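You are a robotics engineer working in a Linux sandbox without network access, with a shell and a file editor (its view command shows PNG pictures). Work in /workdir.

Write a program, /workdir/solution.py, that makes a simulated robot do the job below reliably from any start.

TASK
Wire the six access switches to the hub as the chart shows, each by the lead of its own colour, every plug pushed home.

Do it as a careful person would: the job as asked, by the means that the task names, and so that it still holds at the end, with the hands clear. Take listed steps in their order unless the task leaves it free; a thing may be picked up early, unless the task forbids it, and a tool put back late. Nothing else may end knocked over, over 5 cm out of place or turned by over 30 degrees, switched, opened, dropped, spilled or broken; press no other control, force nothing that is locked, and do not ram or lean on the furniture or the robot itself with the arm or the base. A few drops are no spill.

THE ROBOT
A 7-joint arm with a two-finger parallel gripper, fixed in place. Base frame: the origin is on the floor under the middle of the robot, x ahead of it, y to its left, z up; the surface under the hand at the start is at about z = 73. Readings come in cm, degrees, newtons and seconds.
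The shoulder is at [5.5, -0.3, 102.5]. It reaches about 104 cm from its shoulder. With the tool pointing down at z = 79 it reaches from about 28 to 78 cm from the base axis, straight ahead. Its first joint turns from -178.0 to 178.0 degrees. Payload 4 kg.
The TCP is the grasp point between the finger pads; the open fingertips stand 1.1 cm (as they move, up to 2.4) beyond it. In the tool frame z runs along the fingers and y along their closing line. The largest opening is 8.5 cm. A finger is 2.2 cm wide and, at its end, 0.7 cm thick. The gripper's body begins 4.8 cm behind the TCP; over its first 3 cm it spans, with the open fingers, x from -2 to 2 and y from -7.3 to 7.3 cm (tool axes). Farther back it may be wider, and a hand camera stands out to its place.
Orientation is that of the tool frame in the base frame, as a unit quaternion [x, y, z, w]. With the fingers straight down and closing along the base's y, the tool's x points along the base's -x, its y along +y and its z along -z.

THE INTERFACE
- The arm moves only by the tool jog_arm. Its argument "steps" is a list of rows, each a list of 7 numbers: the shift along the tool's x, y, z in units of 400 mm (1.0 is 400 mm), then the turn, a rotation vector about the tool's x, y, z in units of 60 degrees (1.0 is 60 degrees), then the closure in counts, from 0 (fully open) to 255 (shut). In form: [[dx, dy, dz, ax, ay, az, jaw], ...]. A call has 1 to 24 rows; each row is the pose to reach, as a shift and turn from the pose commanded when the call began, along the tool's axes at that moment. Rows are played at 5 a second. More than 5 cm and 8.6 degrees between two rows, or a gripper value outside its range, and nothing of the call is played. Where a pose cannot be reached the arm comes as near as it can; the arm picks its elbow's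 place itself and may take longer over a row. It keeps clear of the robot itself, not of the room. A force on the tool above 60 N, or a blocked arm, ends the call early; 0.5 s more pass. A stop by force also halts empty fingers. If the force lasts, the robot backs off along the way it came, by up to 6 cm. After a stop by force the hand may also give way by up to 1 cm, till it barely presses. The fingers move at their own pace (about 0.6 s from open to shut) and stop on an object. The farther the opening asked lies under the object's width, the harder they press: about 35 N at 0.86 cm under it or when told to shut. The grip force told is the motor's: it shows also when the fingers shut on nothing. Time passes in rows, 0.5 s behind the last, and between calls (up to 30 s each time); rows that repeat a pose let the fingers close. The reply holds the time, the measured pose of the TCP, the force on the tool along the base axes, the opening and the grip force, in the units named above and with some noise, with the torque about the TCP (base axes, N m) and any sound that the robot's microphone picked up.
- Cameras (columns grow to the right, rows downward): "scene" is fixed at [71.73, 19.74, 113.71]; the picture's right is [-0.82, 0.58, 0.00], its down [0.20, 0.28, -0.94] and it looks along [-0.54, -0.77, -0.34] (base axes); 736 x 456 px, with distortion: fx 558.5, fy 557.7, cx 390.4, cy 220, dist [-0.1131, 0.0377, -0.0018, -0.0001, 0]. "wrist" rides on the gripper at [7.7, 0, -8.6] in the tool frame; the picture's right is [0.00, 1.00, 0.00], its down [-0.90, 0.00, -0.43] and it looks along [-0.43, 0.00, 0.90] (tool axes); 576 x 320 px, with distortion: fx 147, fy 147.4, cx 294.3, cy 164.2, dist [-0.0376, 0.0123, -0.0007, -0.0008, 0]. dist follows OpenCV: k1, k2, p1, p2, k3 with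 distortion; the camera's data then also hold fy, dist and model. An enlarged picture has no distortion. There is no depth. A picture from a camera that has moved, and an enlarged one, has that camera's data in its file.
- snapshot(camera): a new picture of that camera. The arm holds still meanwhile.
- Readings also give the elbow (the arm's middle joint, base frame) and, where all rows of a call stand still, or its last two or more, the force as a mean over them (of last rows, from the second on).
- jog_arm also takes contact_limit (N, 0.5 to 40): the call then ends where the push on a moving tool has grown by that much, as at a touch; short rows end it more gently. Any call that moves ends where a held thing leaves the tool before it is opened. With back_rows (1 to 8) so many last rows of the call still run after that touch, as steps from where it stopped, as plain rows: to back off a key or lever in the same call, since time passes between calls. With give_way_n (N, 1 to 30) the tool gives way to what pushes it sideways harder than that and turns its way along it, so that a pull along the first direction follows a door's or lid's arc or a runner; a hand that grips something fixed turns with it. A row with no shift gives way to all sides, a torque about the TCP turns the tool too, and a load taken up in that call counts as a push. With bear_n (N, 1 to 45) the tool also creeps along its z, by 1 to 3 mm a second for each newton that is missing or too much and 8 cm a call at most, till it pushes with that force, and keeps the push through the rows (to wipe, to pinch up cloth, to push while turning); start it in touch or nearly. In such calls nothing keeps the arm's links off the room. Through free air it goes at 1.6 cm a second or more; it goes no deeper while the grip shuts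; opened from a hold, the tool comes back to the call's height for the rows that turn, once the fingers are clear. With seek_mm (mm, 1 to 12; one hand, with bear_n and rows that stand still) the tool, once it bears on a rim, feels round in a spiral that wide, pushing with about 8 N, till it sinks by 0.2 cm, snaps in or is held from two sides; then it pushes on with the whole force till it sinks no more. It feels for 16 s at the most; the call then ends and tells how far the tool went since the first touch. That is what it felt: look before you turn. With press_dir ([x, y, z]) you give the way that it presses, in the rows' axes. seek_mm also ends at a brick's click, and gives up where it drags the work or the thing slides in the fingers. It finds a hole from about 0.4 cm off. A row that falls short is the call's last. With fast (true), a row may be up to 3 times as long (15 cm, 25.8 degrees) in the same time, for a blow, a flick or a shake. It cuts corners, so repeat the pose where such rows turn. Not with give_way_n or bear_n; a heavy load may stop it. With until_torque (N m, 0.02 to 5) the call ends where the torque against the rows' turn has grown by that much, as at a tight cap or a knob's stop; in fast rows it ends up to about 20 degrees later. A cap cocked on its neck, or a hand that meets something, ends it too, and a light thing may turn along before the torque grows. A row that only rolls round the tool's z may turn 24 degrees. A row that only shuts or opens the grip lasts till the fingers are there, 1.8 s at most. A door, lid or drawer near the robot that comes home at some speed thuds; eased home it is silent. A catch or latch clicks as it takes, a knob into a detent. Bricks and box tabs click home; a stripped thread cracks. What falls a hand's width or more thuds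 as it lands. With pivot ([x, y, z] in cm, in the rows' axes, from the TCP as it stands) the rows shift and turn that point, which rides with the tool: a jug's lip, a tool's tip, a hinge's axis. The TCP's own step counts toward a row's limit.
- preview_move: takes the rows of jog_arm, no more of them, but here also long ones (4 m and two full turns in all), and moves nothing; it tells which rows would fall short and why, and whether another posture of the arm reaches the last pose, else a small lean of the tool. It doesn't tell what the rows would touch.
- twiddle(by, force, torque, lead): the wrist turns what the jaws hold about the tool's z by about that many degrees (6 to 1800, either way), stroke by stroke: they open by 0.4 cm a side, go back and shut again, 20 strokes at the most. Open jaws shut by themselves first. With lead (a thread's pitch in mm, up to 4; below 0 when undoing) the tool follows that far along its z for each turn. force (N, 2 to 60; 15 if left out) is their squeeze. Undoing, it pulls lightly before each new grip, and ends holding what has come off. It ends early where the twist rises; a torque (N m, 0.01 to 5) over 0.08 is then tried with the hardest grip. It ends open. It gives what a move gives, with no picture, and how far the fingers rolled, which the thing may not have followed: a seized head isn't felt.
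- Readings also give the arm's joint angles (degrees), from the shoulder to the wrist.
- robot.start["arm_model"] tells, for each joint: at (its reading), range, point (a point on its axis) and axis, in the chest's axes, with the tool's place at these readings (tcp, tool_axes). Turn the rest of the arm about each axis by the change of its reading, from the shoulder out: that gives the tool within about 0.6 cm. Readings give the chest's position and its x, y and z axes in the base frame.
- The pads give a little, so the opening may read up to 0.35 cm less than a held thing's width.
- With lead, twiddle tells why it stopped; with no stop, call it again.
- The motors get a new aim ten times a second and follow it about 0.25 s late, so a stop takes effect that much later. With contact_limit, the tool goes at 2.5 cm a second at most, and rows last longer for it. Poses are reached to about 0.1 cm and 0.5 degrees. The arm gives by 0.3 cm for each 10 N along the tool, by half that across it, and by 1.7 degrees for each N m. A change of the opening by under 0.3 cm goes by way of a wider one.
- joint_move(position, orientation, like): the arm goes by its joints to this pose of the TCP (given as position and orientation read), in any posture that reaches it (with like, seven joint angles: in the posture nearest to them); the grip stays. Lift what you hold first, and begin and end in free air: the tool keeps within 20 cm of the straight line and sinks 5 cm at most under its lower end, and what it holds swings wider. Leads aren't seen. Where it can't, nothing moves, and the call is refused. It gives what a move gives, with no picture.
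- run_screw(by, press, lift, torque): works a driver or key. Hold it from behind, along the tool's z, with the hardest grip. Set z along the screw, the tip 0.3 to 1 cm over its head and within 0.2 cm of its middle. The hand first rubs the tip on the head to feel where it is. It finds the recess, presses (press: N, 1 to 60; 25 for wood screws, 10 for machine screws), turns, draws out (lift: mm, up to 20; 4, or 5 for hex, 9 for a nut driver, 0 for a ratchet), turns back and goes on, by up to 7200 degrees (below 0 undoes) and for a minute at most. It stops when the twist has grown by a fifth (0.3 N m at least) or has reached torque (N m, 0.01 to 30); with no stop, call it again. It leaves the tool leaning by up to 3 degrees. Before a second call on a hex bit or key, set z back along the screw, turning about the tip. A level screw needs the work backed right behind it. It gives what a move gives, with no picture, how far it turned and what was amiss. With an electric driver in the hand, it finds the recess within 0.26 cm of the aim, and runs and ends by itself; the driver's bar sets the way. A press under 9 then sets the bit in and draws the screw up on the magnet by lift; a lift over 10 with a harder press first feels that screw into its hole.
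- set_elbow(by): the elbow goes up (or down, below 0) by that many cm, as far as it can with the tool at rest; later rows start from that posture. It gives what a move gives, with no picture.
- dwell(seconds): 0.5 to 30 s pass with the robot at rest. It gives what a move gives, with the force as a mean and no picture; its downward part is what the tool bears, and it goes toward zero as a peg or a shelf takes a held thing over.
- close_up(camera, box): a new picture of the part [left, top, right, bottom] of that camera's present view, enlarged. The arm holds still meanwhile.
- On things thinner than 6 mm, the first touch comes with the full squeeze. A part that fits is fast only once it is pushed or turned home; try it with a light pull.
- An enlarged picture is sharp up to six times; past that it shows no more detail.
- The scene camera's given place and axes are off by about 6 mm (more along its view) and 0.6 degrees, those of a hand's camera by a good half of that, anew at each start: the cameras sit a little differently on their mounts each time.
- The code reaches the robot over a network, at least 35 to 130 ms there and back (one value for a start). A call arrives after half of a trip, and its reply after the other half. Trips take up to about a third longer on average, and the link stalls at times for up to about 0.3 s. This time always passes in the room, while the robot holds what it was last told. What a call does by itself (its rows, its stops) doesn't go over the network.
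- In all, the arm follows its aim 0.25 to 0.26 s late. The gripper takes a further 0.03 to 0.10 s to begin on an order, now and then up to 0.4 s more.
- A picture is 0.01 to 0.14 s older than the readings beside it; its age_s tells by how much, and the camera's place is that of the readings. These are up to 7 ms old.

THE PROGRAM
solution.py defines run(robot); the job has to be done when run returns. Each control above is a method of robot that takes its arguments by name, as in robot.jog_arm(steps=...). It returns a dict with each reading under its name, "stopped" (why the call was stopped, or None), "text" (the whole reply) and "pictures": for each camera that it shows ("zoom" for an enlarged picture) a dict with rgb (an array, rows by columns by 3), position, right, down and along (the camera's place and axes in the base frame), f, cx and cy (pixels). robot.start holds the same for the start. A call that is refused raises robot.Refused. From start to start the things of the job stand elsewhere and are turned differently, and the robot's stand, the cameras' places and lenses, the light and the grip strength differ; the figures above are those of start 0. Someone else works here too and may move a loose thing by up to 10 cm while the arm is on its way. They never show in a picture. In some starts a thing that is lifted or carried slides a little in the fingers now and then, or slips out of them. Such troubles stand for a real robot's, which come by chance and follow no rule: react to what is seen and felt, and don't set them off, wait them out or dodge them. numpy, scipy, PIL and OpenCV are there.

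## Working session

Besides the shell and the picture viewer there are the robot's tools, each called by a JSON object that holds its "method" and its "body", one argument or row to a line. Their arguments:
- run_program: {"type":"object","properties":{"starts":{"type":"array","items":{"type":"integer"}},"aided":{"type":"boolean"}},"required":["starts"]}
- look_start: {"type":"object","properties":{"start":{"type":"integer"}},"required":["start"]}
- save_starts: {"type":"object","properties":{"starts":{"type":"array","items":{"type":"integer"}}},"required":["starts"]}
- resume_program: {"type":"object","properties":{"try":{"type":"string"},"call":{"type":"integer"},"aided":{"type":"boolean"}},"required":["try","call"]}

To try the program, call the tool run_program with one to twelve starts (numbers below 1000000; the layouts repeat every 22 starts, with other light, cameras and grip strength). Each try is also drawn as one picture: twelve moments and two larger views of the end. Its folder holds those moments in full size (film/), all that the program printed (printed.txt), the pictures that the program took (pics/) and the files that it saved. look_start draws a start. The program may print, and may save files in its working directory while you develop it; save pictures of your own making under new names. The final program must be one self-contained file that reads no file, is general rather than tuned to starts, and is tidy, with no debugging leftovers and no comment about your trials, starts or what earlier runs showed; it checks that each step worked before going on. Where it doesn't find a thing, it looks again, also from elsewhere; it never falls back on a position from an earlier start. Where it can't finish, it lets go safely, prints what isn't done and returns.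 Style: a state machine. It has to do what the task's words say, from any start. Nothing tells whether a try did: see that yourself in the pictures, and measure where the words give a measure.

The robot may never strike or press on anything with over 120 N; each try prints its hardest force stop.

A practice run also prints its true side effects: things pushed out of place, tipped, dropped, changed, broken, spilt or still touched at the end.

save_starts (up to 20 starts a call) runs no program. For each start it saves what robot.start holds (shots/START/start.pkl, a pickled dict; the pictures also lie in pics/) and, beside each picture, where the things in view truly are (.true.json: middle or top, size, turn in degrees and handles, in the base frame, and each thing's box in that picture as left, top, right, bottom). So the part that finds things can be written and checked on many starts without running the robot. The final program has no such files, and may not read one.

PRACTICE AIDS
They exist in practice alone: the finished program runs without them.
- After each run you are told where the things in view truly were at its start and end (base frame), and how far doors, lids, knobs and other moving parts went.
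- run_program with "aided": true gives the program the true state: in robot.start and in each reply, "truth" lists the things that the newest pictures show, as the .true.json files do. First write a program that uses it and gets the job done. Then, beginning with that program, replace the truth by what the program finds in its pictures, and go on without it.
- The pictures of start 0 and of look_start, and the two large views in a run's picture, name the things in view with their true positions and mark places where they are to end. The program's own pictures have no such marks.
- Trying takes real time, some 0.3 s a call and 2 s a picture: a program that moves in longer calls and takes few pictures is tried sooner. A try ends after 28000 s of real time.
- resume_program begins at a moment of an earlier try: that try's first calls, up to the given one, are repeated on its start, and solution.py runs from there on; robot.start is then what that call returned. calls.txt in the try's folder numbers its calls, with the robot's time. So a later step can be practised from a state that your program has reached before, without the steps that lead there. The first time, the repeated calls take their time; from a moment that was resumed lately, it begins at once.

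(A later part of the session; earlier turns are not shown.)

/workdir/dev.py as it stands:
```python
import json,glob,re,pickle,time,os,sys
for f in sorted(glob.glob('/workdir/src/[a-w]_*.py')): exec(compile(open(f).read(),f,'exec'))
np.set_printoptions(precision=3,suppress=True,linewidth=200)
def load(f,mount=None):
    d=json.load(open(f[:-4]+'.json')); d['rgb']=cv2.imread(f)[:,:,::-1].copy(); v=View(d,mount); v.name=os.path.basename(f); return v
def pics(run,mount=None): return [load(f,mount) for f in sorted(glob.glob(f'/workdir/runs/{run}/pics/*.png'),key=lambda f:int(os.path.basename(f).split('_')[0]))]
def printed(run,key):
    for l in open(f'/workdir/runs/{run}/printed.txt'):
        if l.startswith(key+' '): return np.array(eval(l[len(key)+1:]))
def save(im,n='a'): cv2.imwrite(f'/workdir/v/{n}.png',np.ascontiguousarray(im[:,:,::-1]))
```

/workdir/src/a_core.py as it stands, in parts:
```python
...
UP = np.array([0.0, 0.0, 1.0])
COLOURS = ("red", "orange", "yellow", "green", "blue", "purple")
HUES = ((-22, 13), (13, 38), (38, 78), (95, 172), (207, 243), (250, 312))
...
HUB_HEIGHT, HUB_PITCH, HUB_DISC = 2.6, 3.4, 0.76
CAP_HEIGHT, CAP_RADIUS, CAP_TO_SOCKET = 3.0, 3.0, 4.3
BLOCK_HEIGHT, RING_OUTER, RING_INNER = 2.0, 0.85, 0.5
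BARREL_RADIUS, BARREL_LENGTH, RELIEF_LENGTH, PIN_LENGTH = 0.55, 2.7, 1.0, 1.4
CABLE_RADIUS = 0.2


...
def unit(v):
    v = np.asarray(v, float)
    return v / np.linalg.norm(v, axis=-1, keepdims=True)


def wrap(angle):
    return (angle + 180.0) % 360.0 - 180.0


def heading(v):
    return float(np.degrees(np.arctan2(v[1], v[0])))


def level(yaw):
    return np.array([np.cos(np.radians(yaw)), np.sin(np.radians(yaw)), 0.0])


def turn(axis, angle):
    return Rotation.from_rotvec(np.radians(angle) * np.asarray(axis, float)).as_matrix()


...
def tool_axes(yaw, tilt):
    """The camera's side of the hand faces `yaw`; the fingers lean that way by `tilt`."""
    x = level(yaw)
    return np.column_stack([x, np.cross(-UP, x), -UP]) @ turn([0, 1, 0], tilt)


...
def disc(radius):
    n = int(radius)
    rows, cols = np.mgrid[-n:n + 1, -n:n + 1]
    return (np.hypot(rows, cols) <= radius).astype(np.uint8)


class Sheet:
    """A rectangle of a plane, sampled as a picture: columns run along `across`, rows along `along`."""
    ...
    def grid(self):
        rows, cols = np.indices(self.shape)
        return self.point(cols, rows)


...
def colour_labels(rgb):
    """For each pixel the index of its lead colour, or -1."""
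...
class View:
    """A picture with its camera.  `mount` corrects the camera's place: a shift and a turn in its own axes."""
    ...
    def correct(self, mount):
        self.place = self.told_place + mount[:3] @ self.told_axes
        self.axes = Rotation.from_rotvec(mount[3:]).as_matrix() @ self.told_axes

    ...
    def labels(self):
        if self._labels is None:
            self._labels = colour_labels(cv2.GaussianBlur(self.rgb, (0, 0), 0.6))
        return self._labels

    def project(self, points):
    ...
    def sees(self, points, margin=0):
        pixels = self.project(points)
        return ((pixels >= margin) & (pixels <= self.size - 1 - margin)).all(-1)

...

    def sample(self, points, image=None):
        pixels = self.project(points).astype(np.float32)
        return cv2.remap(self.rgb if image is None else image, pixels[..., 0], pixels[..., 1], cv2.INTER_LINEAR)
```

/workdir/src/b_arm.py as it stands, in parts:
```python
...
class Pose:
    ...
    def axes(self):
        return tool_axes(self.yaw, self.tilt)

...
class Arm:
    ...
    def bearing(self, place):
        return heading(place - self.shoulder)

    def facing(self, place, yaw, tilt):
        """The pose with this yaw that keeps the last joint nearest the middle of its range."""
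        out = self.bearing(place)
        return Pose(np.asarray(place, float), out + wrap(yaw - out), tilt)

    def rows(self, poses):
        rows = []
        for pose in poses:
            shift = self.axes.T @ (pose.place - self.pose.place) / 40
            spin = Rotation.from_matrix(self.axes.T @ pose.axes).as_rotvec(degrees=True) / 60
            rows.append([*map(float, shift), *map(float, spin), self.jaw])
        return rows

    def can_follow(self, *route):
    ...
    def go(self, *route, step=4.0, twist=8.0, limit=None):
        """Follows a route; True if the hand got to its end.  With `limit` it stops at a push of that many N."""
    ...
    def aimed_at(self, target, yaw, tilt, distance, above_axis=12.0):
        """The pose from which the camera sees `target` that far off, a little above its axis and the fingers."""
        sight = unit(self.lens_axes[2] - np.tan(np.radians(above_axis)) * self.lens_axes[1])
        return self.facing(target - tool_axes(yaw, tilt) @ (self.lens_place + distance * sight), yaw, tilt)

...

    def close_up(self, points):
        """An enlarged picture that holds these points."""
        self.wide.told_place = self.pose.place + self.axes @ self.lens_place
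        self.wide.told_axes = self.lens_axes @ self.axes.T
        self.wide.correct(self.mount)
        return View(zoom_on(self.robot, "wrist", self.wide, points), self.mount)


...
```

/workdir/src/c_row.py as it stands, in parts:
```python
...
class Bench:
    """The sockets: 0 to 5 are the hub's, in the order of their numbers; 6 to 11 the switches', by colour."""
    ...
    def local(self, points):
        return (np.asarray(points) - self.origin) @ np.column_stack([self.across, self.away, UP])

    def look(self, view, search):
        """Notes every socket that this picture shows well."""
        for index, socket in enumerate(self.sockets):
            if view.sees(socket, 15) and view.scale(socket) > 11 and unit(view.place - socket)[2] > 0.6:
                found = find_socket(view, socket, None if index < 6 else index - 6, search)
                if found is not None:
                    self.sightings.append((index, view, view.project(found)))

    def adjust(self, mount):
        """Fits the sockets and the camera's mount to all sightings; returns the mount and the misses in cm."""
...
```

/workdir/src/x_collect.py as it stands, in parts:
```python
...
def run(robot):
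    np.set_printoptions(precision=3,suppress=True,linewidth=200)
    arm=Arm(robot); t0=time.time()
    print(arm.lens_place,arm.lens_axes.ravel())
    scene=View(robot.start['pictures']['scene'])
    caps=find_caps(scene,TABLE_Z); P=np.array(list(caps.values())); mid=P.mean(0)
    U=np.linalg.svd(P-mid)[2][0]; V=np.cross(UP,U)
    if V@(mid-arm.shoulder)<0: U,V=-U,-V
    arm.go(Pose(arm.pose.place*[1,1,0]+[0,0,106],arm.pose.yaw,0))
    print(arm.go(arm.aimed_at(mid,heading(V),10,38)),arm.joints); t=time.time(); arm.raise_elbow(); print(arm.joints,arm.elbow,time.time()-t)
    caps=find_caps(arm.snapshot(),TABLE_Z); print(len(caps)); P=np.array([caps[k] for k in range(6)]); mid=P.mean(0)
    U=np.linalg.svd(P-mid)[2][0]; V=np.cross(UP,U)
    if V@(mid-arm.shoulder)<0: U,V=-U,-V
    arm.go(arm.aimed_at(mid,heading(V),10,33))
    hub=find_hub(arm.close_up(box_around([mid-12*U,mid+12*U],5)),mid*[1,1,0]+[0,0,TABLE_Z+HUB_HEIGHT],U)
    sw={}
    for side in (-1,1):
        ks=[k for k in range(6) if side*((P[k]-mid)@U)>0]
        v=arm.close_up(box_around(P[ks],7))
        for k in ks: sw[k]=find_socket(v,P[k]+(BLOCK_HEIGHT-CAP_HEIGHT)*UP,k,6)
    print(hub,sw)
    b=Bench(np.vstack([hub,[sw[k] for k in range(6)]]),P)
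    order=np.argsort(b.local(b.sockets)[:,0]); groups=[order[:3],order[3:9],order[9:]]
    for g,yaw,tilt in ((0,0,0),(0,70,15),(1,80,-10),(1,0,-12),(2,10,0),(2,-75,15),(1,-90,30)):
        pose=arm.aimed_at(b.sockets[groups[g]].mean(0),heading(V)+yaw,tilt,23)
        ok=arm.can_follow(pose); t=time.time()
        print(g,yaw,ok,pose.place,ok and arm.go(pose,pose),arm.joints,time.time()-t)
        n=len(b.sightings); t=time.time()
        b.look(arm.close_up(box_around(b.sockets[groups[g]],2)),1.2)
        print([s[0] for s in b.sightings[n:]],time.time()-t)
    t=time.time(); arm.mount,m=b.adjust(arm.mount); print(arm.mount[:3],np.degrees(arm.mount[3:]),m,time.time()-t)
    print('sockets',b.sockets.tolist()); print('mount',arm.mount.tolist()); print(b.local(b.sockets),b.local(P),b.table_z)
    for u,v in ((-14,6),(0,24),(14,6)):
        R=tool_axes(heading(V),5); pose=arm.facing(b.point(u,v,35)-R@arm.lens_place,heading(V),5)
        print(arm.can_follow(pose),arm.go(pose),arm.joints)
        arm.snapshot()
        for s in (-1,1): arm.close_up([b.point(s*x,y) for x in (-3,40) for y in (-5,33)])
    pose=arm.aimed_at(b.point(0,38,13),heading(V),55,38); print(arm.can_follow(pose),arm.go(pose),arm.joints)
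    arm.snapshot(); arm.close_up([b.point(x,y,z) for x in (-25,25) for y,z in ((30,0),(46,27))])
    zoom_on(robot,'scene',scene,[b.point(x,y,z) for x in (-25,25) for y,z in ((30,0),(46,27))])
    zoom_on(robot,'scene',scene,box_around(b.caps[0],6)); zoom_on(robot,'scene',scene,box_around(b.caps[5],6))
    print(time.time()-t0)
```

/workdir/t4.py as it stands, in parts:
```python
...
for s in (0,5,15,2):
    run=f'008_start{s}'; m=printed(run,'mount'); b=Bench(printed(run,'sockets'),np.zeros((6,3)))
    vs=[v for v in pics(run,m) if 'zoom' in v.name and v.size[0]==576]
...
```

View /workdir/v/a.png

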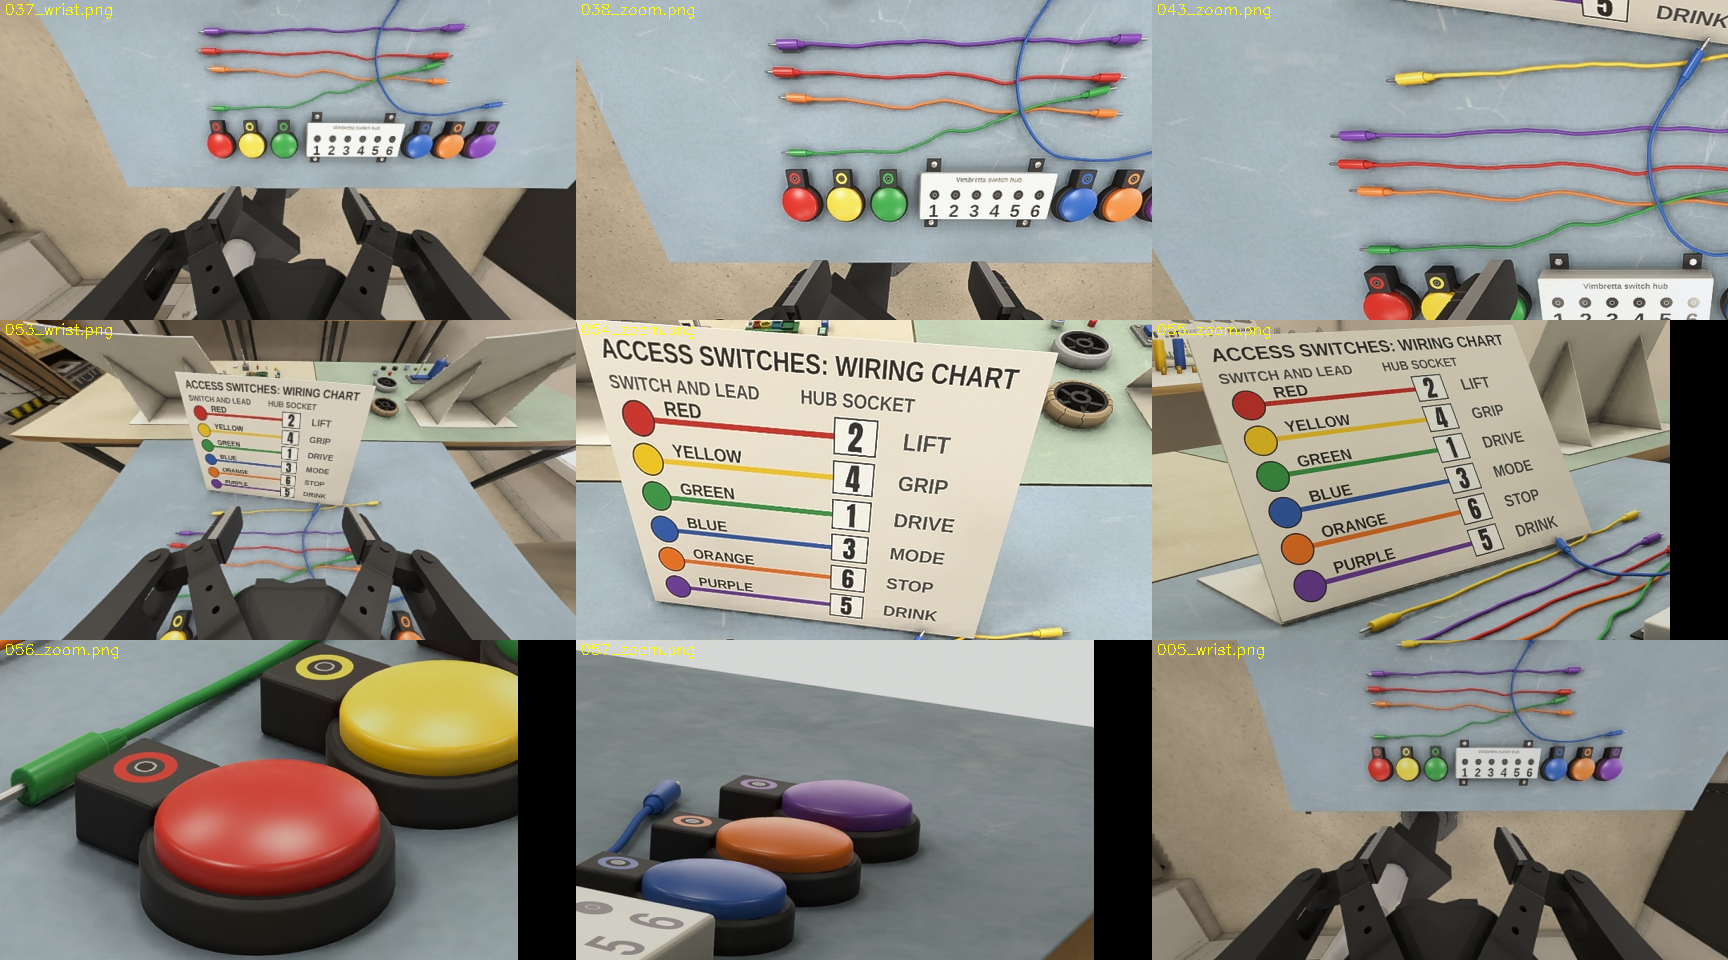

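```bash
cd /workdir; cat > t5.py <<'EOF'
exec(open('dev.py').read())
run='008_start2'; m=np.r_[0.045,0.275,-0.327,np.radians([-0.348,-0.317,0.397])]
v=load(f'runs/{run}/pics/054_zoom.png',m)
px=np.array([[80,281],[400,318],[481,32]],float)
def pts(x):
    a=level(x[2]); up=np.cos(np.radians(x[3]))*UP+np.sin(np.radians(x[3]))*np.cross(UP,a); o=np.array([x[0],x[1],73.1])
    return o,a,up,np.array([o-a*x[4]/2,o+a*x[4]/2,o+a*x[4]/2+up*x[5]])
r=least_squares(lambda x:(v.project(pts(x)[3])-px).ravel(),[35,-68,-140,25,38,28]); print(r.x,r.fun)
o,a,up,_=pts(r.x); sh=Sheet(o,a,-up,(-21,21),(-30,1),.05); im=v.sample(sh.grid())
v2=load(f'runs/{run}/pics/055_zoom.png'); im2=v2.sample(sh.grid())
lab=colour_labels(im)
for c in range(6):
    n,cc,st,_=cv2.connectedComponentsWithStats((lab==c).astype(np.uint8)); k=1+st[1:,4].argmax(); d=cv2.distanceTransform((cc==k).astype(np.uint8),cv2.DIST_L2,5); j,i=np.unravel_index(d.argmax(),d.shape)
    print(c,-21+i*.05,30-j*.05,d.max()*.05,-21+(st[k,0]+st[k,2])*.05)
save(np.hstack([im,im2]))
EOF
python3 t5.py; grep -h -o '"name": "wiring chart[^}]*' shots/*/pics/*.true.json | head -3
```

```text
[  35.727  -65.048 -141.704   31.93    42.577   30.436] [-0. -0.  0.  0.  0.  0.]
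0 -18.2 22.35 1.6078297 2.25
1 -17.85 6.599999999999998 1.5878297 2.3000000000000007
2 -18.15 18.4 1.6078297 2.3000000000000007
3 -18.05 14.45 1.5378298 2.25
4 -17.9 10.5 1.4779848 2.150000000000002
5 -17.7 2.6999999999999993 1.4581398 2.25
```

View /workdir/v/a.png

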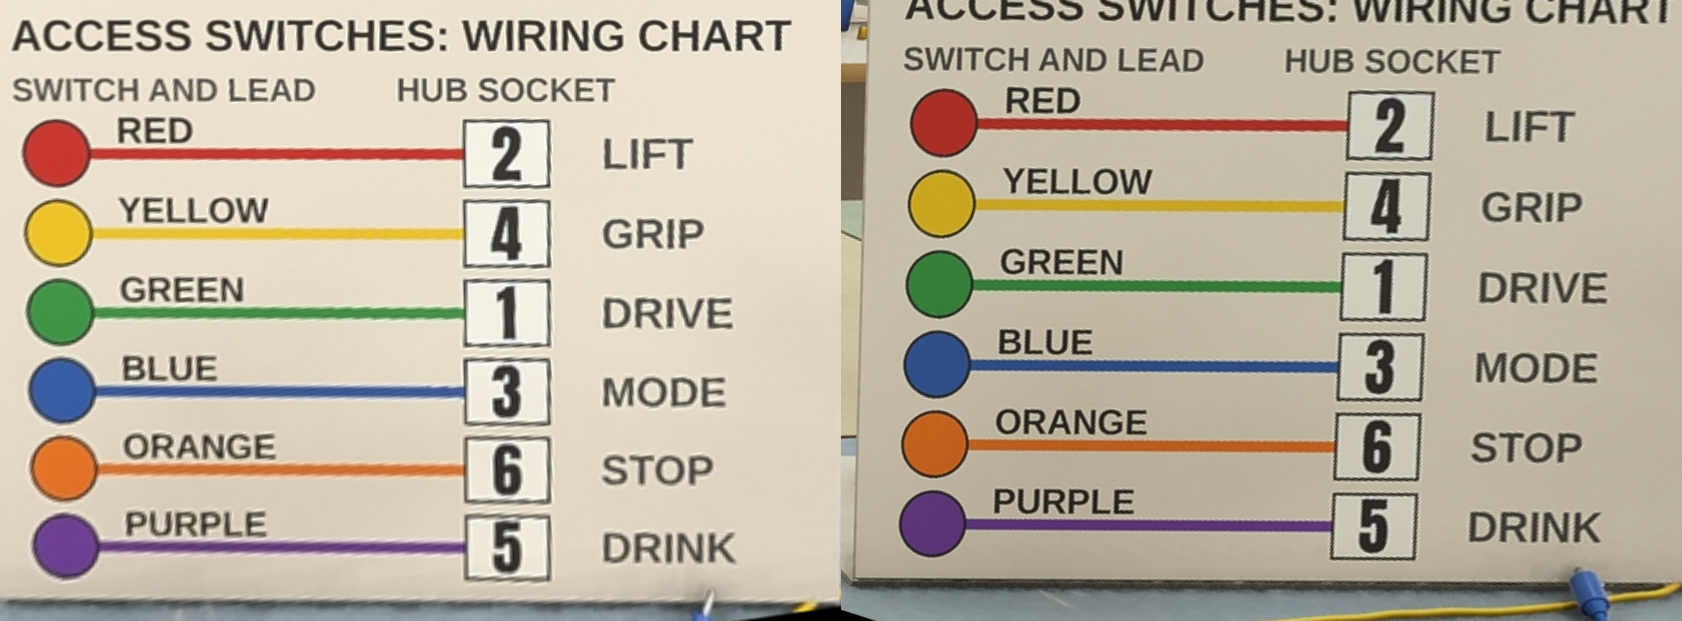

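```bash
cd /workdir; cat > src/d_chart.py <<'EOF'
# ---------------------------------------------------------------- the chart

class Chart:
    """The leaning card: where it stands, and which hub socket it gives each colour."""

    def __init__(self, foot, yaw, lean=CHART_LEAN):
        self.foot, self.across = np.asarray(foot, float), level(yaw)
        self.upward = turn(self.across, -lean) @ UP
        self.normal = np.cross(self.across, self.upward)
        self.wiring = None

    def point(self, across, up):
        return self.foot + np.multiply.outer(across, self.across) + np.multiply.outer(up, self.upward)

    def marks(self):
        """The middle of each row's disc and the end of its line, from the top row down."""
        heights = CHART_TOP_ROW - CHART_PITCH * np.arange(6)
        return np.stack([self.point(np.full(6, x), heights) for x in (CHART_DISC_X, CHART_LINE_END_X)], 1)

    def clearance(self, points):
        """Distance to the card, with the space behind it counted as part of it."""
        offset = np.asarray(points) - self.foot
        front = offset @ self.normal
        outside = [np.abs(offset @ self.across) - CHART_WIDTH / 2, offset @ self.upward - CHART_HEIGHT,
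                   np.maximum(front, -front - 16)]
        return np.linalg.norm(np.maximum(outside, 0), axis=0) + np.minimum(np.max(outside, 0), 0)

    def numeral_scores(self, view, row):
        """How well the numeral in a row's box matches each of 1 to 6."""
        middle = self.point(CHART_BOX_X, CHART_TOP_ROW - CHART_PITCH * row)
        sheet = Sheet(middle, self.across, -self.upward, (-1.6, 1.6), (-1.9, 1.9), 0.1)
        ink = -view.sample(sheet.grid()).astype(np.float32).mean(2)
        scores = []
        for glyph in NUMERALS:
            pattern = np.array([[mark == "#" for mark in line] for line in glyph.split()], np.float32)
            pattern = cv2.GaussianBlur(cv2.resize(pattern, None, fx=2, fy=2), (0, 0), 0.7)
            scores.append(cv2.matchTemplate(ink, pattern, cv2.TM_CCOEFF_NORMED).max())
        return scores


def chart_rows(view):
    """For each colour seen as a disc with a line to its right: the pixels of the disc and of the line's end."""
    rows = {}
    for colour in range(len(COLOURS)):
        mask = cv2.morphologyEx((view.labels == colour).astype(np.uint8), cv2.MORPH_CLOSE, np.ones((1, 7), np.uint8))
        count, parts, stats, _ = cv2.connectedComponentsWithStats(mask)
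        for part in sorted(range(1, count), key=lambda k: -stats[k, cv2.CC_STAT_WIDTH])[:6]:
            shape = (parts == part).astype(np.uint8)
            depth = cv2.distanceTransform(shape, cv2.DIST_L2, 5)
            middle = np.argwhere(depth > 0.6 * depth.max()).mean(0)[::-1]
            pixels = np.argwhere(shape)[:, ::-1]
            end = pixels[pixels[:, 0] == pixels[:, 0].max()].mean(0)
            if depth.max() > 4 and 7 < (end[0] - middle[0]) / depth.max() < 24 \
                    and middle[0] - pixels[:, 0].min() < 2.5 * depth.max() and len(pixels) < 16 * depth.max() ** 2:
                rows[colour] = (middle, end)
                break
    return rows


def read_chart(view, bench):
    """The chart as this picture shows it, or None if it can't be read for certain."""
    rows = chart_rows(view)
    if len(rows) < len(COLOURS):
        return None
    colours = sorted(rows, key=lambda colour: rows[colour][0][1])
    pixels = np.array([rows[colour] for colour in colours])

    def chart_at(x):
        return Chart([x[0], x[1], bench.table_z + CHART_FOOT], x[2], x[3])

    start = [*bench.point(0, 32)[:2], heading(bench.across), CHART_LEAN]
    fit = least_squares(lambda x: np.r_[(view.project(chart_at(x).marks()) - pixels).ravel(), x[3] - CHART_LEAN],
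                        start, loss="soft_l1")
    if np.median(np.abs(fit.fun)) > 2:
        return None
    chart = chart_at(fit.x)
    scores = np.array([chart.numeral_scores(view, row) for row in range(6)])
    numerals = linear_sum_assignment(-scores)[1]
    if scores[np.arange(6), numerals].min() < 0.6 or np.sum(scores.argmax(1) == numerals) < 5:
        return None
    chart.wiring = {colour: int(numeral) for colour, numeral in zip(colours, numerals)}
    return chart
EOF
cat > t6.py <<'EOF'
CHART_LEAN=30
exec(open('dev.py').read())
M={0:[ 0.118,0.053,-0.233,-0.413,-0.17,0.085],5:[0.134,-0.179,-0.493,0.326,0.13,-0.004],15:[0.369,-0.164,-0.479,0.177,-0.101,-0.182],2:[0.045,0.275,-0.327,-0.348,-0.317,0.397]}
M={k:np.r_[v[:3],np.radians(v[3:])] for k,v in M.items()}
D=[]
for s in M:
    vs=pics(f'008_start{s}',M[s]); w=[v for v in vs if v.size[0]==576][-1]; sc=[v for v in vs if v.size[0]==736][-3]; sc.correct(np.zeros(6))
    b=Bench(printed(f'008_start{s}','sockets'),np.zeros((6,3)))
    for v in (w,sc):
        r=chart_rows(v); print(s,len(r))
        if len(r)==6: D.append((list(M).index(s),v,np.array(sorted(r.values(),key=lambda a:a[0][1])),b))
def ch(x,i): return Chart([x[6+3*i],x[7+3*i],73+x[5]],x[8+3*i],x[4])
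def res(x):
    global CHART_TOP_ROW,CHART_PITCH,CHART_DISC_X,CHART_LINE_END_X
    CHART_TOP_ROW,CHART_PITCH,CHART_DISC_X,CHART_LINE_END_X=x[:4]
    w=[d for d in D if d[0]==3][0][1]
    return np.r_[np.ravel([(v.project(ch(x,i).marks())-p)*(1 if v.size[0]==576 else .1) for i,v,p,b in D]),(w.project(ch(x,3).point(np.array([-21,21,21.]),np.array([0,0,29.7])))-[[80,281],[400,318],[481,32]]).ravel()]
x0=[22,3.9,-18,2.2,30,.3]
for i in range(4):
    b=[d for d in D if d[0]==i][0][3]; x0+=[*b.point(0,32)[:2],heading(b.across)]
r=least_squares(res,x0,loss='soft_l1'); x=r.x; res(x); print(x,np.std(r.fun),r.fun[-6:])
G={}
for i,v,p,b in D:
    c=ch(x,i); print(b.local(c.foot),wrap(heading(c.across)-heading(b.across)),c.point(0,14.85))
    if v.size[0]!=576: continue
    for row,n in enumerate((2,4,1,3,6,5)):
        sh=Sheet(c.point(x[3]+2.15,x[0]-x[1]*row),c.across,-c.upward,(-1.5,1.5),(-1.5,1.5),.05); g=v.sample(sh.grid()).astype(np.float32).mean(2)
        g=(g.max()-g)/(g.max()-g.min()); k,cc,st,ce=cv2.connectedComponentsWithStats((g>.5).astype(np.uint8)); k=1+st[1:,4].argmax()
        cx,cy=st[k,0]+st[k,2]/2-.5,st[k,1]+st[k,3]/2-.5
        G.setdefault(n,[]).append(cv2.resize(cv2.getRectSubPix(g,(40,56),(cx,cy)),(10,14),interpolation=cv2.INTER_AREA))
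    print(cx,cy,st[k])
for n in range(1,7): print('    "'+' '.join(''.join('#' if a>.5 else '.' for a in l) for l in np.mean(G[n],0))+'",')
EOF
python3 t6.py
```

```text
0 6
0 6
5 5
5 6
15 6
15 6
2 6
2 6
[  21.984    3.864  -17.094    2.441   30.056    0.926   44.372  -63.486 -140.602   70.859   -7.776  -84.259   43.763  -57.097 -129.535   35.565  -64.731 -141.754] 0.7125929615177262 [-2.659 -0.482 -0.826 -0.011  3.003  0.592]
[-3.87  31.263  0.857] -4.97202547698592 [ 49.093 -69.233  86.779]
29.5 30.0 [ 17   5  26  51 904]
[-3.87  31.263  0.857] -4.97202547698592 [ 49.093 -69.233  86.779]
[-14.082  35.93    0.937] 5.568299949737906 [78.259 -7.032 86.779]
[-2.639 31.33   0.993] 5.451417648761833 [ 49.499 -61.831  86.779]
29.0 28.0 [  16    2   27   53 1032]
[-2.639 31.33   0.993] 5.451417648761833 [ 49.499 -61.831  86.779]
[-6.466 30.846  1.   ] -6.677334467906661 [ 40.169 -70.572  86.779]
28.0 30.0 [ 15   4  27  53 985]
[-6.466 30.846  1.   ] -6.677334467906661 [ 40.169 -70.572  86.779]
    ".......... ....###... ...####... ...####... ....###... ....###... ....###... ....###... ....###... ....###... ....###... ....###... ....###... ..........",
    "....#..... ..#####... ..######.. ..##..##.. ..##..##.. ..##.###.. .....###.. ....###... ....##.... ...###.... ..###..... ..######.. ..######.. ..........",
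    ".......... ...####... ..######.. ..##..##.. ......##.. .....###.. ....####.. .....###.. ......##.. ..##..##.. ..##..##.. ..######.. ..######.. ..........",
    "......#... ....####.. ...#####.. ...#####.. ...#####.. ...#####.. ..##.###.. ..##.###.. ..##.###.. .#######.. .########. .....###.. .....###.. ..........",
    ".......... ..######.. ..######.. ..##...... ..#####... ..######.. ..######.. ......##.. ......##.. ..##..##.. ..##..##.. ..######.. ..######.. ..........",
    ".......... ...####... ..######.. ..##..##.. ..##...... ..##...... ..######.. ..######.. ..##..##.. ..##..##.. ..##..##.. ..######.. ...####... ..........",
```

```bash
cd /workdir; python3 - <<'EOF'
import re
s=open('src/a_core.py').read()
s=s.replace('CAP_HEIGHT, CAP_RADIUS, CAP_TO_SOCKET = 3.0, 3.0, 4.3','CAP_HEIGHT, CAP_RADIUS, CAP_TO_SOCKET = 2.3, 3.0, 4.3')
s=s.replace('''CABLE_RADIUS = 0.2
''','''CABLE_RADIUS, CABLE_LENGTH = 0.2, 42.0
CHART_WIDTH, CHART_HEIGHT, CHART_LEAN, CHART_FOOT = 43.0, 29.7, 30.0, 0.9
CHART_TOP_ROW, CHART_PITCH, CHART_DISC_X, CHART_LINE_END_X, CHART_BOX_X = 22.0, 3.865, -17.1, 2.45, 4.55

# The numerals 1 to 6 as the chart prints them, row by row, 2 mm to a mark.
NUMERALS = (
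    "........ ...###.. ..####.. ..####.. ...###.. ...###.. ...###.. "
    "...###.. ...###.. ...###.. ...###.. ...###.. ...###.. ........",
    "........ .#####.. .######. .##..##. .##..##. .##.###. ....###. "
    "...###.. ...##... ..###... .###.... .######. .######. ........",
    "........ ..####.. .######. .##..##. .....##. ....###. ...####. "
    "....###. .....##. .##..##. .##..##. .######. .######. ........",
    "........ ...####. ..#####. ..#####. ..#####. ..#####. .##.###. "
    ".##.###. .##.###. #######. ######## ....###. ....###. ........",
    "........ .######. .######. .##..... .#####.. .######. .######. "
    ".....##. .....##. .##..##. .##..##. .######. .######. ........",
    "........ ..####.. .######. .##..##. .##..... .##..... .######. "
    ".######. .##..##. .##..##. .##..##. .######. ..####.. ........",
)
''')
s=s.replace('''    def sample(self, points, image=None):''','''    def rays(self, pixels):
        """Directions through pixels of a picture without distortion."""
        return np.column_stack([(pixels - self.centre) / self.focal, np.ones(len(pixels))]) @ self.axes

    def lookup(self, image, points, outside):
        """The values of an image of this view's size at these points."""
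        pixels = np.rint(self.project(points)).astype(int)
        inside = ((pixels >= 0) & (pixels < self.size)).all(-1)
        pixels[~inside] = 0
        return np.where(inside, image[pixels[..., 1], pixels[..., 0]], outside)

    def sample(self, points, image=None):''')
open('src/a_core.py','w').write(s)

s=open('src/b_arm.py').read()
s=s[:s.index('    def close_up(self, points):')]+'''    def wide_view(self):
        """The hand camera's present field of view, with no new picture."""
        self.wide.told_place = self.pose.place + self.axes @ self.lens_place
        self.wide.told_axes = self.lens_axes @ self.axes.T
        self.wide.correct(self.mount)
        return self.wide

    def close_up(self, points):
        """An enlarged picture that holds these points."""
        return View(zoom_on(self.robot, "wrist", self.wide_view(), points), self.mount)

    def mosaic(self, points, zoom=2.4):
        """Enlarged pictures that cover these points, joined into one."""
        wide = self.wide_view()
        pixels = np.clip(wide.project(points), 0, wide.size)
        low, high = pixels.min(0), pixels.max(0)
        counts = np.maximum(np.ceil((high - low) * zoom / wide.size - 0.15), 1).astype(int)
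        step = (high - low) / counts
        tiles = [enlarge(self.robot, "wrist", wide.size, low + step * cell - 3, low + step * cell + step + 3)
                 for cell in np.ndindex(*counts)]
        focal = zoom * wide.focal[0]
        corners = np.array([(np.array([[0, 0], wide.size]) - [t["cx"], t["cy"]]) * focal / t["f"] for t in tiles])
        centre = -corners[:, 0].min(0)
        width, height = (corners[:, 1].max(0) + centre).astype(int)
        rgb = np.zeros((height, width, 3), np.uint8)
        for tile in sorted(tiles, key=lambda t: t["f"]):
            gain = focal / tile["f"]
            warp = np.array([[gain, 0, centre[0] - gain * tile["cx"]], [0, gain, centre[1] - gain * tile["cy"]]])
            cv2.warpAffine(tile["rgb"], warp, (width, height), rgb, cv2.INTER_LINEAR, cv2.BORDER_TRANSPARENT)
        return View({**tiles[-1], "rgb": rgb, "f": focal, "cx": centre[0], "cy": centre[1]}, self.mount)


def enlarge(robot, camera, size, low, high):
    half = size / 2 * np.clip(np.max((high - low) / size), 1 / 6, 1)
    middle = np.clip((low + high) / 2, half, size - half)
    box = [int(round(edge)) for edge in (*(middle - half), *(middle + half))]
    return robot.close_up(camera=camera, box=box)["pictures"]["zoom"]


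def zoom_on(robot, camera, wide, points):
    pixels = np.clip(wide.project(points), 0, wide.size)
    return enlarge(robot, camera, wide.size, pixels.min(0), pixels.max(0))


def box_around(points, margin):
    """Points that span the given ones and a margin on the level."""
    return np.concatenate([np.atleast_2d(points) + margin * level(yaw) for yaw in range(0, 360, 45)])
'''
s=s.replace('''    def rows(self, poses):''','''    def strain(self, pose):
        """How near the arm is to its limits at this pose: 0 at ease, 1 and more out of reach."""
        pointing = pose.axes[:, 2]
        span = pose.place - HAND_LENGTH * pointing - self.shoulder
        length = np.linalg.norm(span)
        if not 24.5 < length < UPPER_ARM + FOREARM - 0.5:
            return 2.0
        span /= length
        bend = np.arccos((FOREARM ** 2 + length ** 2 - UPPER_ARM ** 2) / (2 * FOREARM * length))
        side = unit(np.cross(span, UP))
        swing = np.radians(np.arange(-60, 61, 10))
        forearm = np.cos(bend) * span - np.sin(bend) * (np.outer(np.cos(swing), np.cross(side, span))
                                                        + np.outer(np.sin(swing), side))
        wrist = np.degrees(np.arccos(np.clip(forearm @ pointing, -1, 1))).min()
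        return max(0.0, (wrist - 95) / 19, (length - 64) / 8, (33 - length) / 7,
                   (abs(pose.yaw - self.bearing(pose.place)) - 130) / 60)

    def rows(self, poses):''')
open('src/b_arm.py','w').write(s)
s=open('src/a_core.py').read()
s=s.replace('''
# The numerals 1 to 6''','''
# Sizes of the robot.
UPPER_ARM, FOREARM, HAND_LENGTH = 42.1, 31.4, 31.0

# The numerals 1 to 6''')
open('src/a_core.py','w').write(s)
EOF
cat > src/e_leads.py <<'EOF'
# ---------------------------------------------------------------- the leads

@dataclass
class Plug:
    """`face` is the middle of the barrel's front face; `way` points along the pin."""
    colour: int
    face: np.ndarray
    way: np.ndarray
    score: float = 0.0

    def at(self, ahead):
        return self.face + np.multiply.outer(ahead, self.way)

    @property
    def middle(self):
        return self.at(-BARREL_LENGTH / 2)

    @property
    def tail(self):
        return self.at(-BARREL_LENGTH - RELIEF_LENGTH)

    @property
    def pitch(self):
        return float(np.degrees(np.arcsin(np.clip(self.way[2], -1, 1))))


def colourfulness(rgb, colour):
    """How strongly each pixel has this colour, whatever its brightness."""
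    hue = np.radians(np.mean(HUES[colour]) - np.array([0, 120, 240]))
    rgb = rgb.astype(np.float32)
    strength = rgb @ np.cos(hue).astype(np.float32) / (rgb.max(-1) + 15)
    aside = rgb @ np.sin(hue).astype(np.float32) / (rgb.max(-1) + 15)
    return np.maximum(strength - 1.5 * np.abs(aside), 0)


def plug_likeness(views, colour, faces, ways):
    """For many guesses at once: how much of a plug's shape has the colour, less how much around it has."""
    inside = [(s, r) for s in (-0.2, -0.8, -1.35, -1.9, -2.5) for r in (-0.36, 0, 0.36)] + [(-3.1, 0), (-3.5, 0)] * 3
    outside = [(s, r) for s in (-0.3, -1.35, -2.4, -3.3) for r in (-0.78, 0.78)] + [(0.6, 0), (1.0, 0)] * 3
    ahead, aside = np.array(inside + outside).T
    weight = np.r_[np.full(len(inside), 1 / len(inside)), np.full(len(outside), -1 / len(outside))]
    total = 0
    for view in views:
        sides = unit(np.cross(ways, faces - view.place))
        points = faces[:, None] + ahead[:, None] * ways[:, None] + aside[:, None] * sides[:, None]
        total = total + (view.lookup(view.labels, points, -1) == colour) @ weight
    return total / len(views)


def plug_outline(face, way, eye):
    """Points on a plug's outline as seen from `eye`, and the directions that lead out of it there."""
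    side = unit(np.cross(way, face - eye))
    near = np.cross(way, side)
    points, normals = [], []
    for sign in (-1, 1):
        for ahead in np.linspace(-0.25, 0.25 - BARREL_LENGTH, 7):
            points.append(face + ahead * way + sign * BARREL_RADIUS * side)
            normals.append(sign * side)
    for ahead, outward, arcs in ((0, way, (-50, -38, -26, 26, 38, 50)), (-BARREL_LENGTH, -way, (-64, -58, 58, 64))):
        centre = face + ahead * way
        rim = near if (eye - centre) @ outward < 0 else -near
        rim = rim * np.sign(near @ (eye - centre))
        for arc in np.radians(arcs):
            points.append(centre + (BARREL_RADIUS - 0.03) * (np.cos(arc) * rim + np.sin(arc) * side))
            normals.append(outward)
    return np.array(points), np.array(normals)


def outline_edges(view, plug, search):
    """Where the colour really ends near each outline point: pixels, their normals, and which were found."""
    points, normals = plug_outline(plug.face, plug.way, view.place)
    pixels = view.project(points)
    across = unit(view.project(points + 0.05 * normals) - pixels)
    scale = view.scale(plug.face)
    steps = np.arange(-search * scale - 1, search * scale + 1.01, 0.5)
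    places = (pixels[:, None] + steps[:, None] * across[:, None]).astype(np.float32)
    profile = colourfulness(cv2.remap(view.rgb, places[..., 0], places[..., 1], cv2.INTER_LINEAR), plug.colour)
    drop = np.maximum(-np.diff(cv2.GaussianBlur(profile, (7, 1), 1.2), axis=1), 0)
    peak = drop.argmax(1)
    weight = drop ** 2 * (np.abs(np.arange(drop.shape[1]) - peak[:, None]) <= 4)
    offset = weight @ (steps[1:] - 0.25) / (weight.sum(1) + 1e-12)
    found = (drop.max(1) > 0.02) & (peak > 0) & (peak < drop.shape[1] - 1) & view.sees(points, 3)
    return pixels + offset[:, None] * across, across, found


def fit_plug(views, plug, basis, spread, searches=(0.35, 0.2, 0.15)):
    """Moves a plug till its outline lies on the edges in the views.

    Each row of `basis` is a shift and a tilt that is left free, with `spread` as its likely size.
    Returns the plug and the share of the outline that fits.
    """
    def moved(x):
        change = x @ basis
        way = unit(plug.way + change[3:])
        return Plug(plug.colour, plug.middle + change[:3] + way * BARREL_LENGTH / 2, way, plug.score)

    def misses(x):
        now = moved(x)
        return np.concatenate([
            ((view.project(plug_outline(now.face, now.way, view.place)[0]) - pixels) * across).sum(1)[found]
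            for view, (pixels, across, found) in zip(views, edges)])

    x = np.zeros(len(basis))
    for search in searches:
        edges = [outline_edges(view, moved(x), search) for view in views]
        x = least_squares(lambda x: np.r_[misses(x), x / spread], x, loss="cauchy", f_scale=1.0,
                          x_scale=spread, ftol=1e-3).x
    allowed = max(1.2, 0.04 * max(view.scale(plug.face) for view in views))
    return moved(x), np.sum(np.abs(misses(x)) < allowed) / sum(len(found) for _, _, found in edges)


def fit_free_plug(views, plug):
    side = unit(np.cross(plug.way, UP + 0.01))
    tilts = np.array([side, np.cross(side, plug.way)])
    basis = np.block([[np.eye(3), np.zeros((3, 3))], [np.zeros((2, 3)), tilts]])
    return fit_plug(views, plug, basis, np.array([1.0, 1.0, 1.0, 0.5, 0.5]))


class Leads:
    """The leads in three views from above: points of each cable, and the plugs."""

    def __init__(self, views, bench, chart):
        self.views, self.bench = views, bench
        for view in views:
            self.blank_fixed_colours(view, bench, chart)
        self.points, self.plugs = [], []
        for colour in range(len(COLOURS)):
            points, girth = self.carve(colour)
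            keep = (chart.clearance(points) > 0.7) | (points[:, 2] < bench.table_z + 1.3)
            self.points.append(thinned(points[keep], 0.25))
            self.plugs.append(self.find_plugs(colour, points[keep], girth[keep]))

    @staticmethod
    def blank_fixed_colours(view, bench, chart):
        """Takes the caps, their socket rings and the chart's discs out of a view's colour labels."""
        circle = np.array([level(yaw) for yaw in range(0, 360, 20)])
        for colour in range(len(COLOURS)):
            cap = bench.caps[colour] + (CAP_RADIUS + 0.15) * circle
            shapes = [np.vstack([cap, cap - 1.1 * UP]), bench.sockets[6 + colour] + (RING_OUTER + 0.15) * circle]
            shapes += [middle + 2.1 * circle[:, :2] @ [chart.across, chart.upward] for middle, _ in chart.marks()]
            blank = np.zeros(view.labels.shape, np.uint8)
            for shape in shapes:
                if view.sees(shape).any():
                    cv2.fillConvexPoly(blank, cv2.convexHull(np.rint(view.project(shape)).astype(np.int32)), 1)
            view.labels[(blank > 0) & (view.labels == colour)] = -1

    def carve(self, colour):
        """Points that have the colour in all views, and the least half-width in cm that it has there."""
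        masks = [(view.labels == colour).astype(np.uint8) for view in self.views]
        first = self.views[0]
        rays = first.rays(np.argwhere(masks[0])[:, ::-1])
        rays = rays[rays[:, 2] < -0.3]
        ground = self.bench.local(first.place + rays * (self.bench.table_z - first.place[2]) / rays[:, 2:])
        rays = rays[(np.abs(ground[:, 0]) < 75) & (ground[:, 1] > -25) & (ground[:, 1] < 50)]
        heights = self.bench.table_z + np.r_[np.arange(0.1, 4, 0.15), np.arange(4, 20, 0.25)]
        points = (first.place + rays[:, None] * ((heights - first.place[2]) / rays[:, 2:])[..., None]).reshape(-1, 3)
        for view, mask in zip(self.views[1:], masks[1:]):
            points = points[view.lookup(mask, points, 0) > 0]
        girth = np.full(len(points), np.inf)
        for view, mask in zip(self.views, masks):
            depth = cv2.distanceTransform(cv2.morphologyEx(mask, cv2.MORPH_CLOSE, disc(2)), cv2.DIST_L2, 5) - 0.5
            girth = np.minimum(girth, view.lookup(depth, points, 0) / view.scale(points))
        return points, girth

    def find_plugs(self, colour, points, girth):
        ways = np.array([np.cos(pitch) * level(yaw) + np.sin(pitch) * UP for yaw in range(0, 360, 10)
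                         for pitch in np.radians([-85, -60, -40, -20, 0, 20, 40])])
        ahead = BARREL_LENGTH / 2 + np.arange(-1.0, 1.01, 0.25)
        plugs = []
        for _ in range(5):
            if not len(points) or girth.max() < 0.27:
                break
            near = np.linalg.norm(points - points[girth.argmax()], axis=1)
            core = (near < 1.5) & (girth > 0.75 * girth.max())
            middle = points[core].mean(0)
            faces = (middle + ahead[:, None, None] * ways).reshape(-1, 3)
            guesses = np.tile(ways, (len(ahead), 1))
            likeness = plug_likeness(self.views, colour, faces, guesses)
            best = likeness.argmax()
            used = near < 1.5
            if likeness[best] > 0.45:
                plug, fitting = fit_free_plug(self.views, Plug(colour, faces[best], guesses[best]))
                plug.score = min(plug_likeness(self.views, colour, plug.face[None], plug.way[None])[0], fitting + 0.15)
                if plug.score > 0.55 and all(np.linalg.norm(plug.middle - p.middle) > 1.0 for p in plugs):
                    plugs.append(plug)
                    used |= distance_to_segment(points, plug.face, plug.tail) < 1.1
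            points, girth = points[~used], girth[~used]
        return sorted(plugs, key=lambda plug: -plug.score)[:2]


def thinned(points, cell):
    """One point, the mean, for each cube of that size."""
    if not len(points):
        return points
    _, group, counts = np.unique(np.floor(points / cell), axis=0, return_inverse=True, return_counts=True)
    return np.stack([np.bincount(group.ravel(), points[:, k]) for k in range(3)], 1) / counts[:, None]


def distance_to_segment(points, a, b):
    share = np.clip((points - a) @ (b - a) / ((b - a) @ (b - a)), 0, 1)
    return np.linalg.norm(points - a - np.multiply.outer(share, b - a), axis=-1)
EOF
python3 - <<'EOF'
s=open('/workdir/src/x_collect.py').read()
a=s.index("    for g,yaw,tilt in"); 
s=s[:a]+'''    for g,yaw,tilt in ((0,0,0),(0,70,15),(1,80,-10),(1,0,-12),(2,10,0),(2,-75,15),(1,-90,30)):
        pose=arm.aimed_at(b.sockets[groups[g]].mean(0),heading(V)+yaw,tilt,23)
        ok=arm.can_follow(pose) and arm.go(pose,pose)
        for G in groups:
            c=b.sockets[G].mean(0); w=arm.wide_view()
            if w.sees(c,20) and unit(w.place-c)[2]>0.55: b.look(arm.close_up(box_around(b.sockets[G],2)),1.2)
    arm.mount,m=b.adjust(arm.mount); print(arm.mount[:3],np.degrees(arm.mount[3:]),len(m),m.mean(),m.max())
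    b.caps=b.sockets[6:]+CAP_TO_SOCKET*-b.away+(CAP_HEIGHT-BLOCK_HEIGHT)*UP
    print('sockets',b.sockets.tolist()); print('mount',arm.mount.tolist()); print(b.local(b.sockets).T,b.table_z)
    pose=arm.aimed_at(b.point(0,38,13),heading(V),50,42); print(arm.can_follow(pose),arm.go(pose),arm.joints)
    box=[b.point(x,y,z) for x in (-36,26) for y,z in ((28,0),(46,24))]
    ch=read_chart(arm.close_up(box),b); print(ch and ch.wiring)
    ch2=read_chart(View(zoom_on(robot,'scene',scene,box)),b); print(ch2 and ch2.wiring); ch=ch or ch2
    print('chart',[*map(float,ch.foot),heading(ch.across)])
    vs=[]; t=time.time()
    for u,v,tilt in ((-17,4,14),(0,22,-4),(15,4,14)):
        R=tool_axes(heading(V),tilt); pose=arm.facing(b.point(u,v,39)-R@arm.lens_place,heading(V),tilt)
        print(round(arm.strain(pose),2),arm.go(pose),arm.joints)
        vs.append(arm.mosaic([b.point(x,y) for x in (-46,46) for y in (-13,35)]))
    print(time.time()-t); t=time.time()
    import pickle; pickle.dump([dict(rgb=v.rgb,position=v.told_place,right=v.told_axes[0],down=v.told_axes[1],along=v.told_axes[2],f=v.focal[0],cx=v.centre[0],cy=v.centre[1]) for v in vs],open('survey.pkl','wb'))
    L=Leads(vs,b,ch); print(time.time()-t,[len(p) for p in L.plugs])
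    print(time.time()-t0)
'''
s=s.replace("print(hub,sw)","").replace("    print(arm.lens_place,arm.lens_axes.ravel())\n","")
open('/workdir/src/x_collect.py','w').write(s)
s=open('/workdir/src/c_row.py').read()
s=s.replace("view.scale(socket) > 11 and unit(view.place - socket)[2] > 0.6","view.scale(socket) > 8 and unit(view.place - socket)[2] > 0.55")
open('/workdir/src/c_row.py','w').write(s)
EOF
cat src/[a-e]_*.py src/x_collect.py > solution.py
```

```text
(no output)
```

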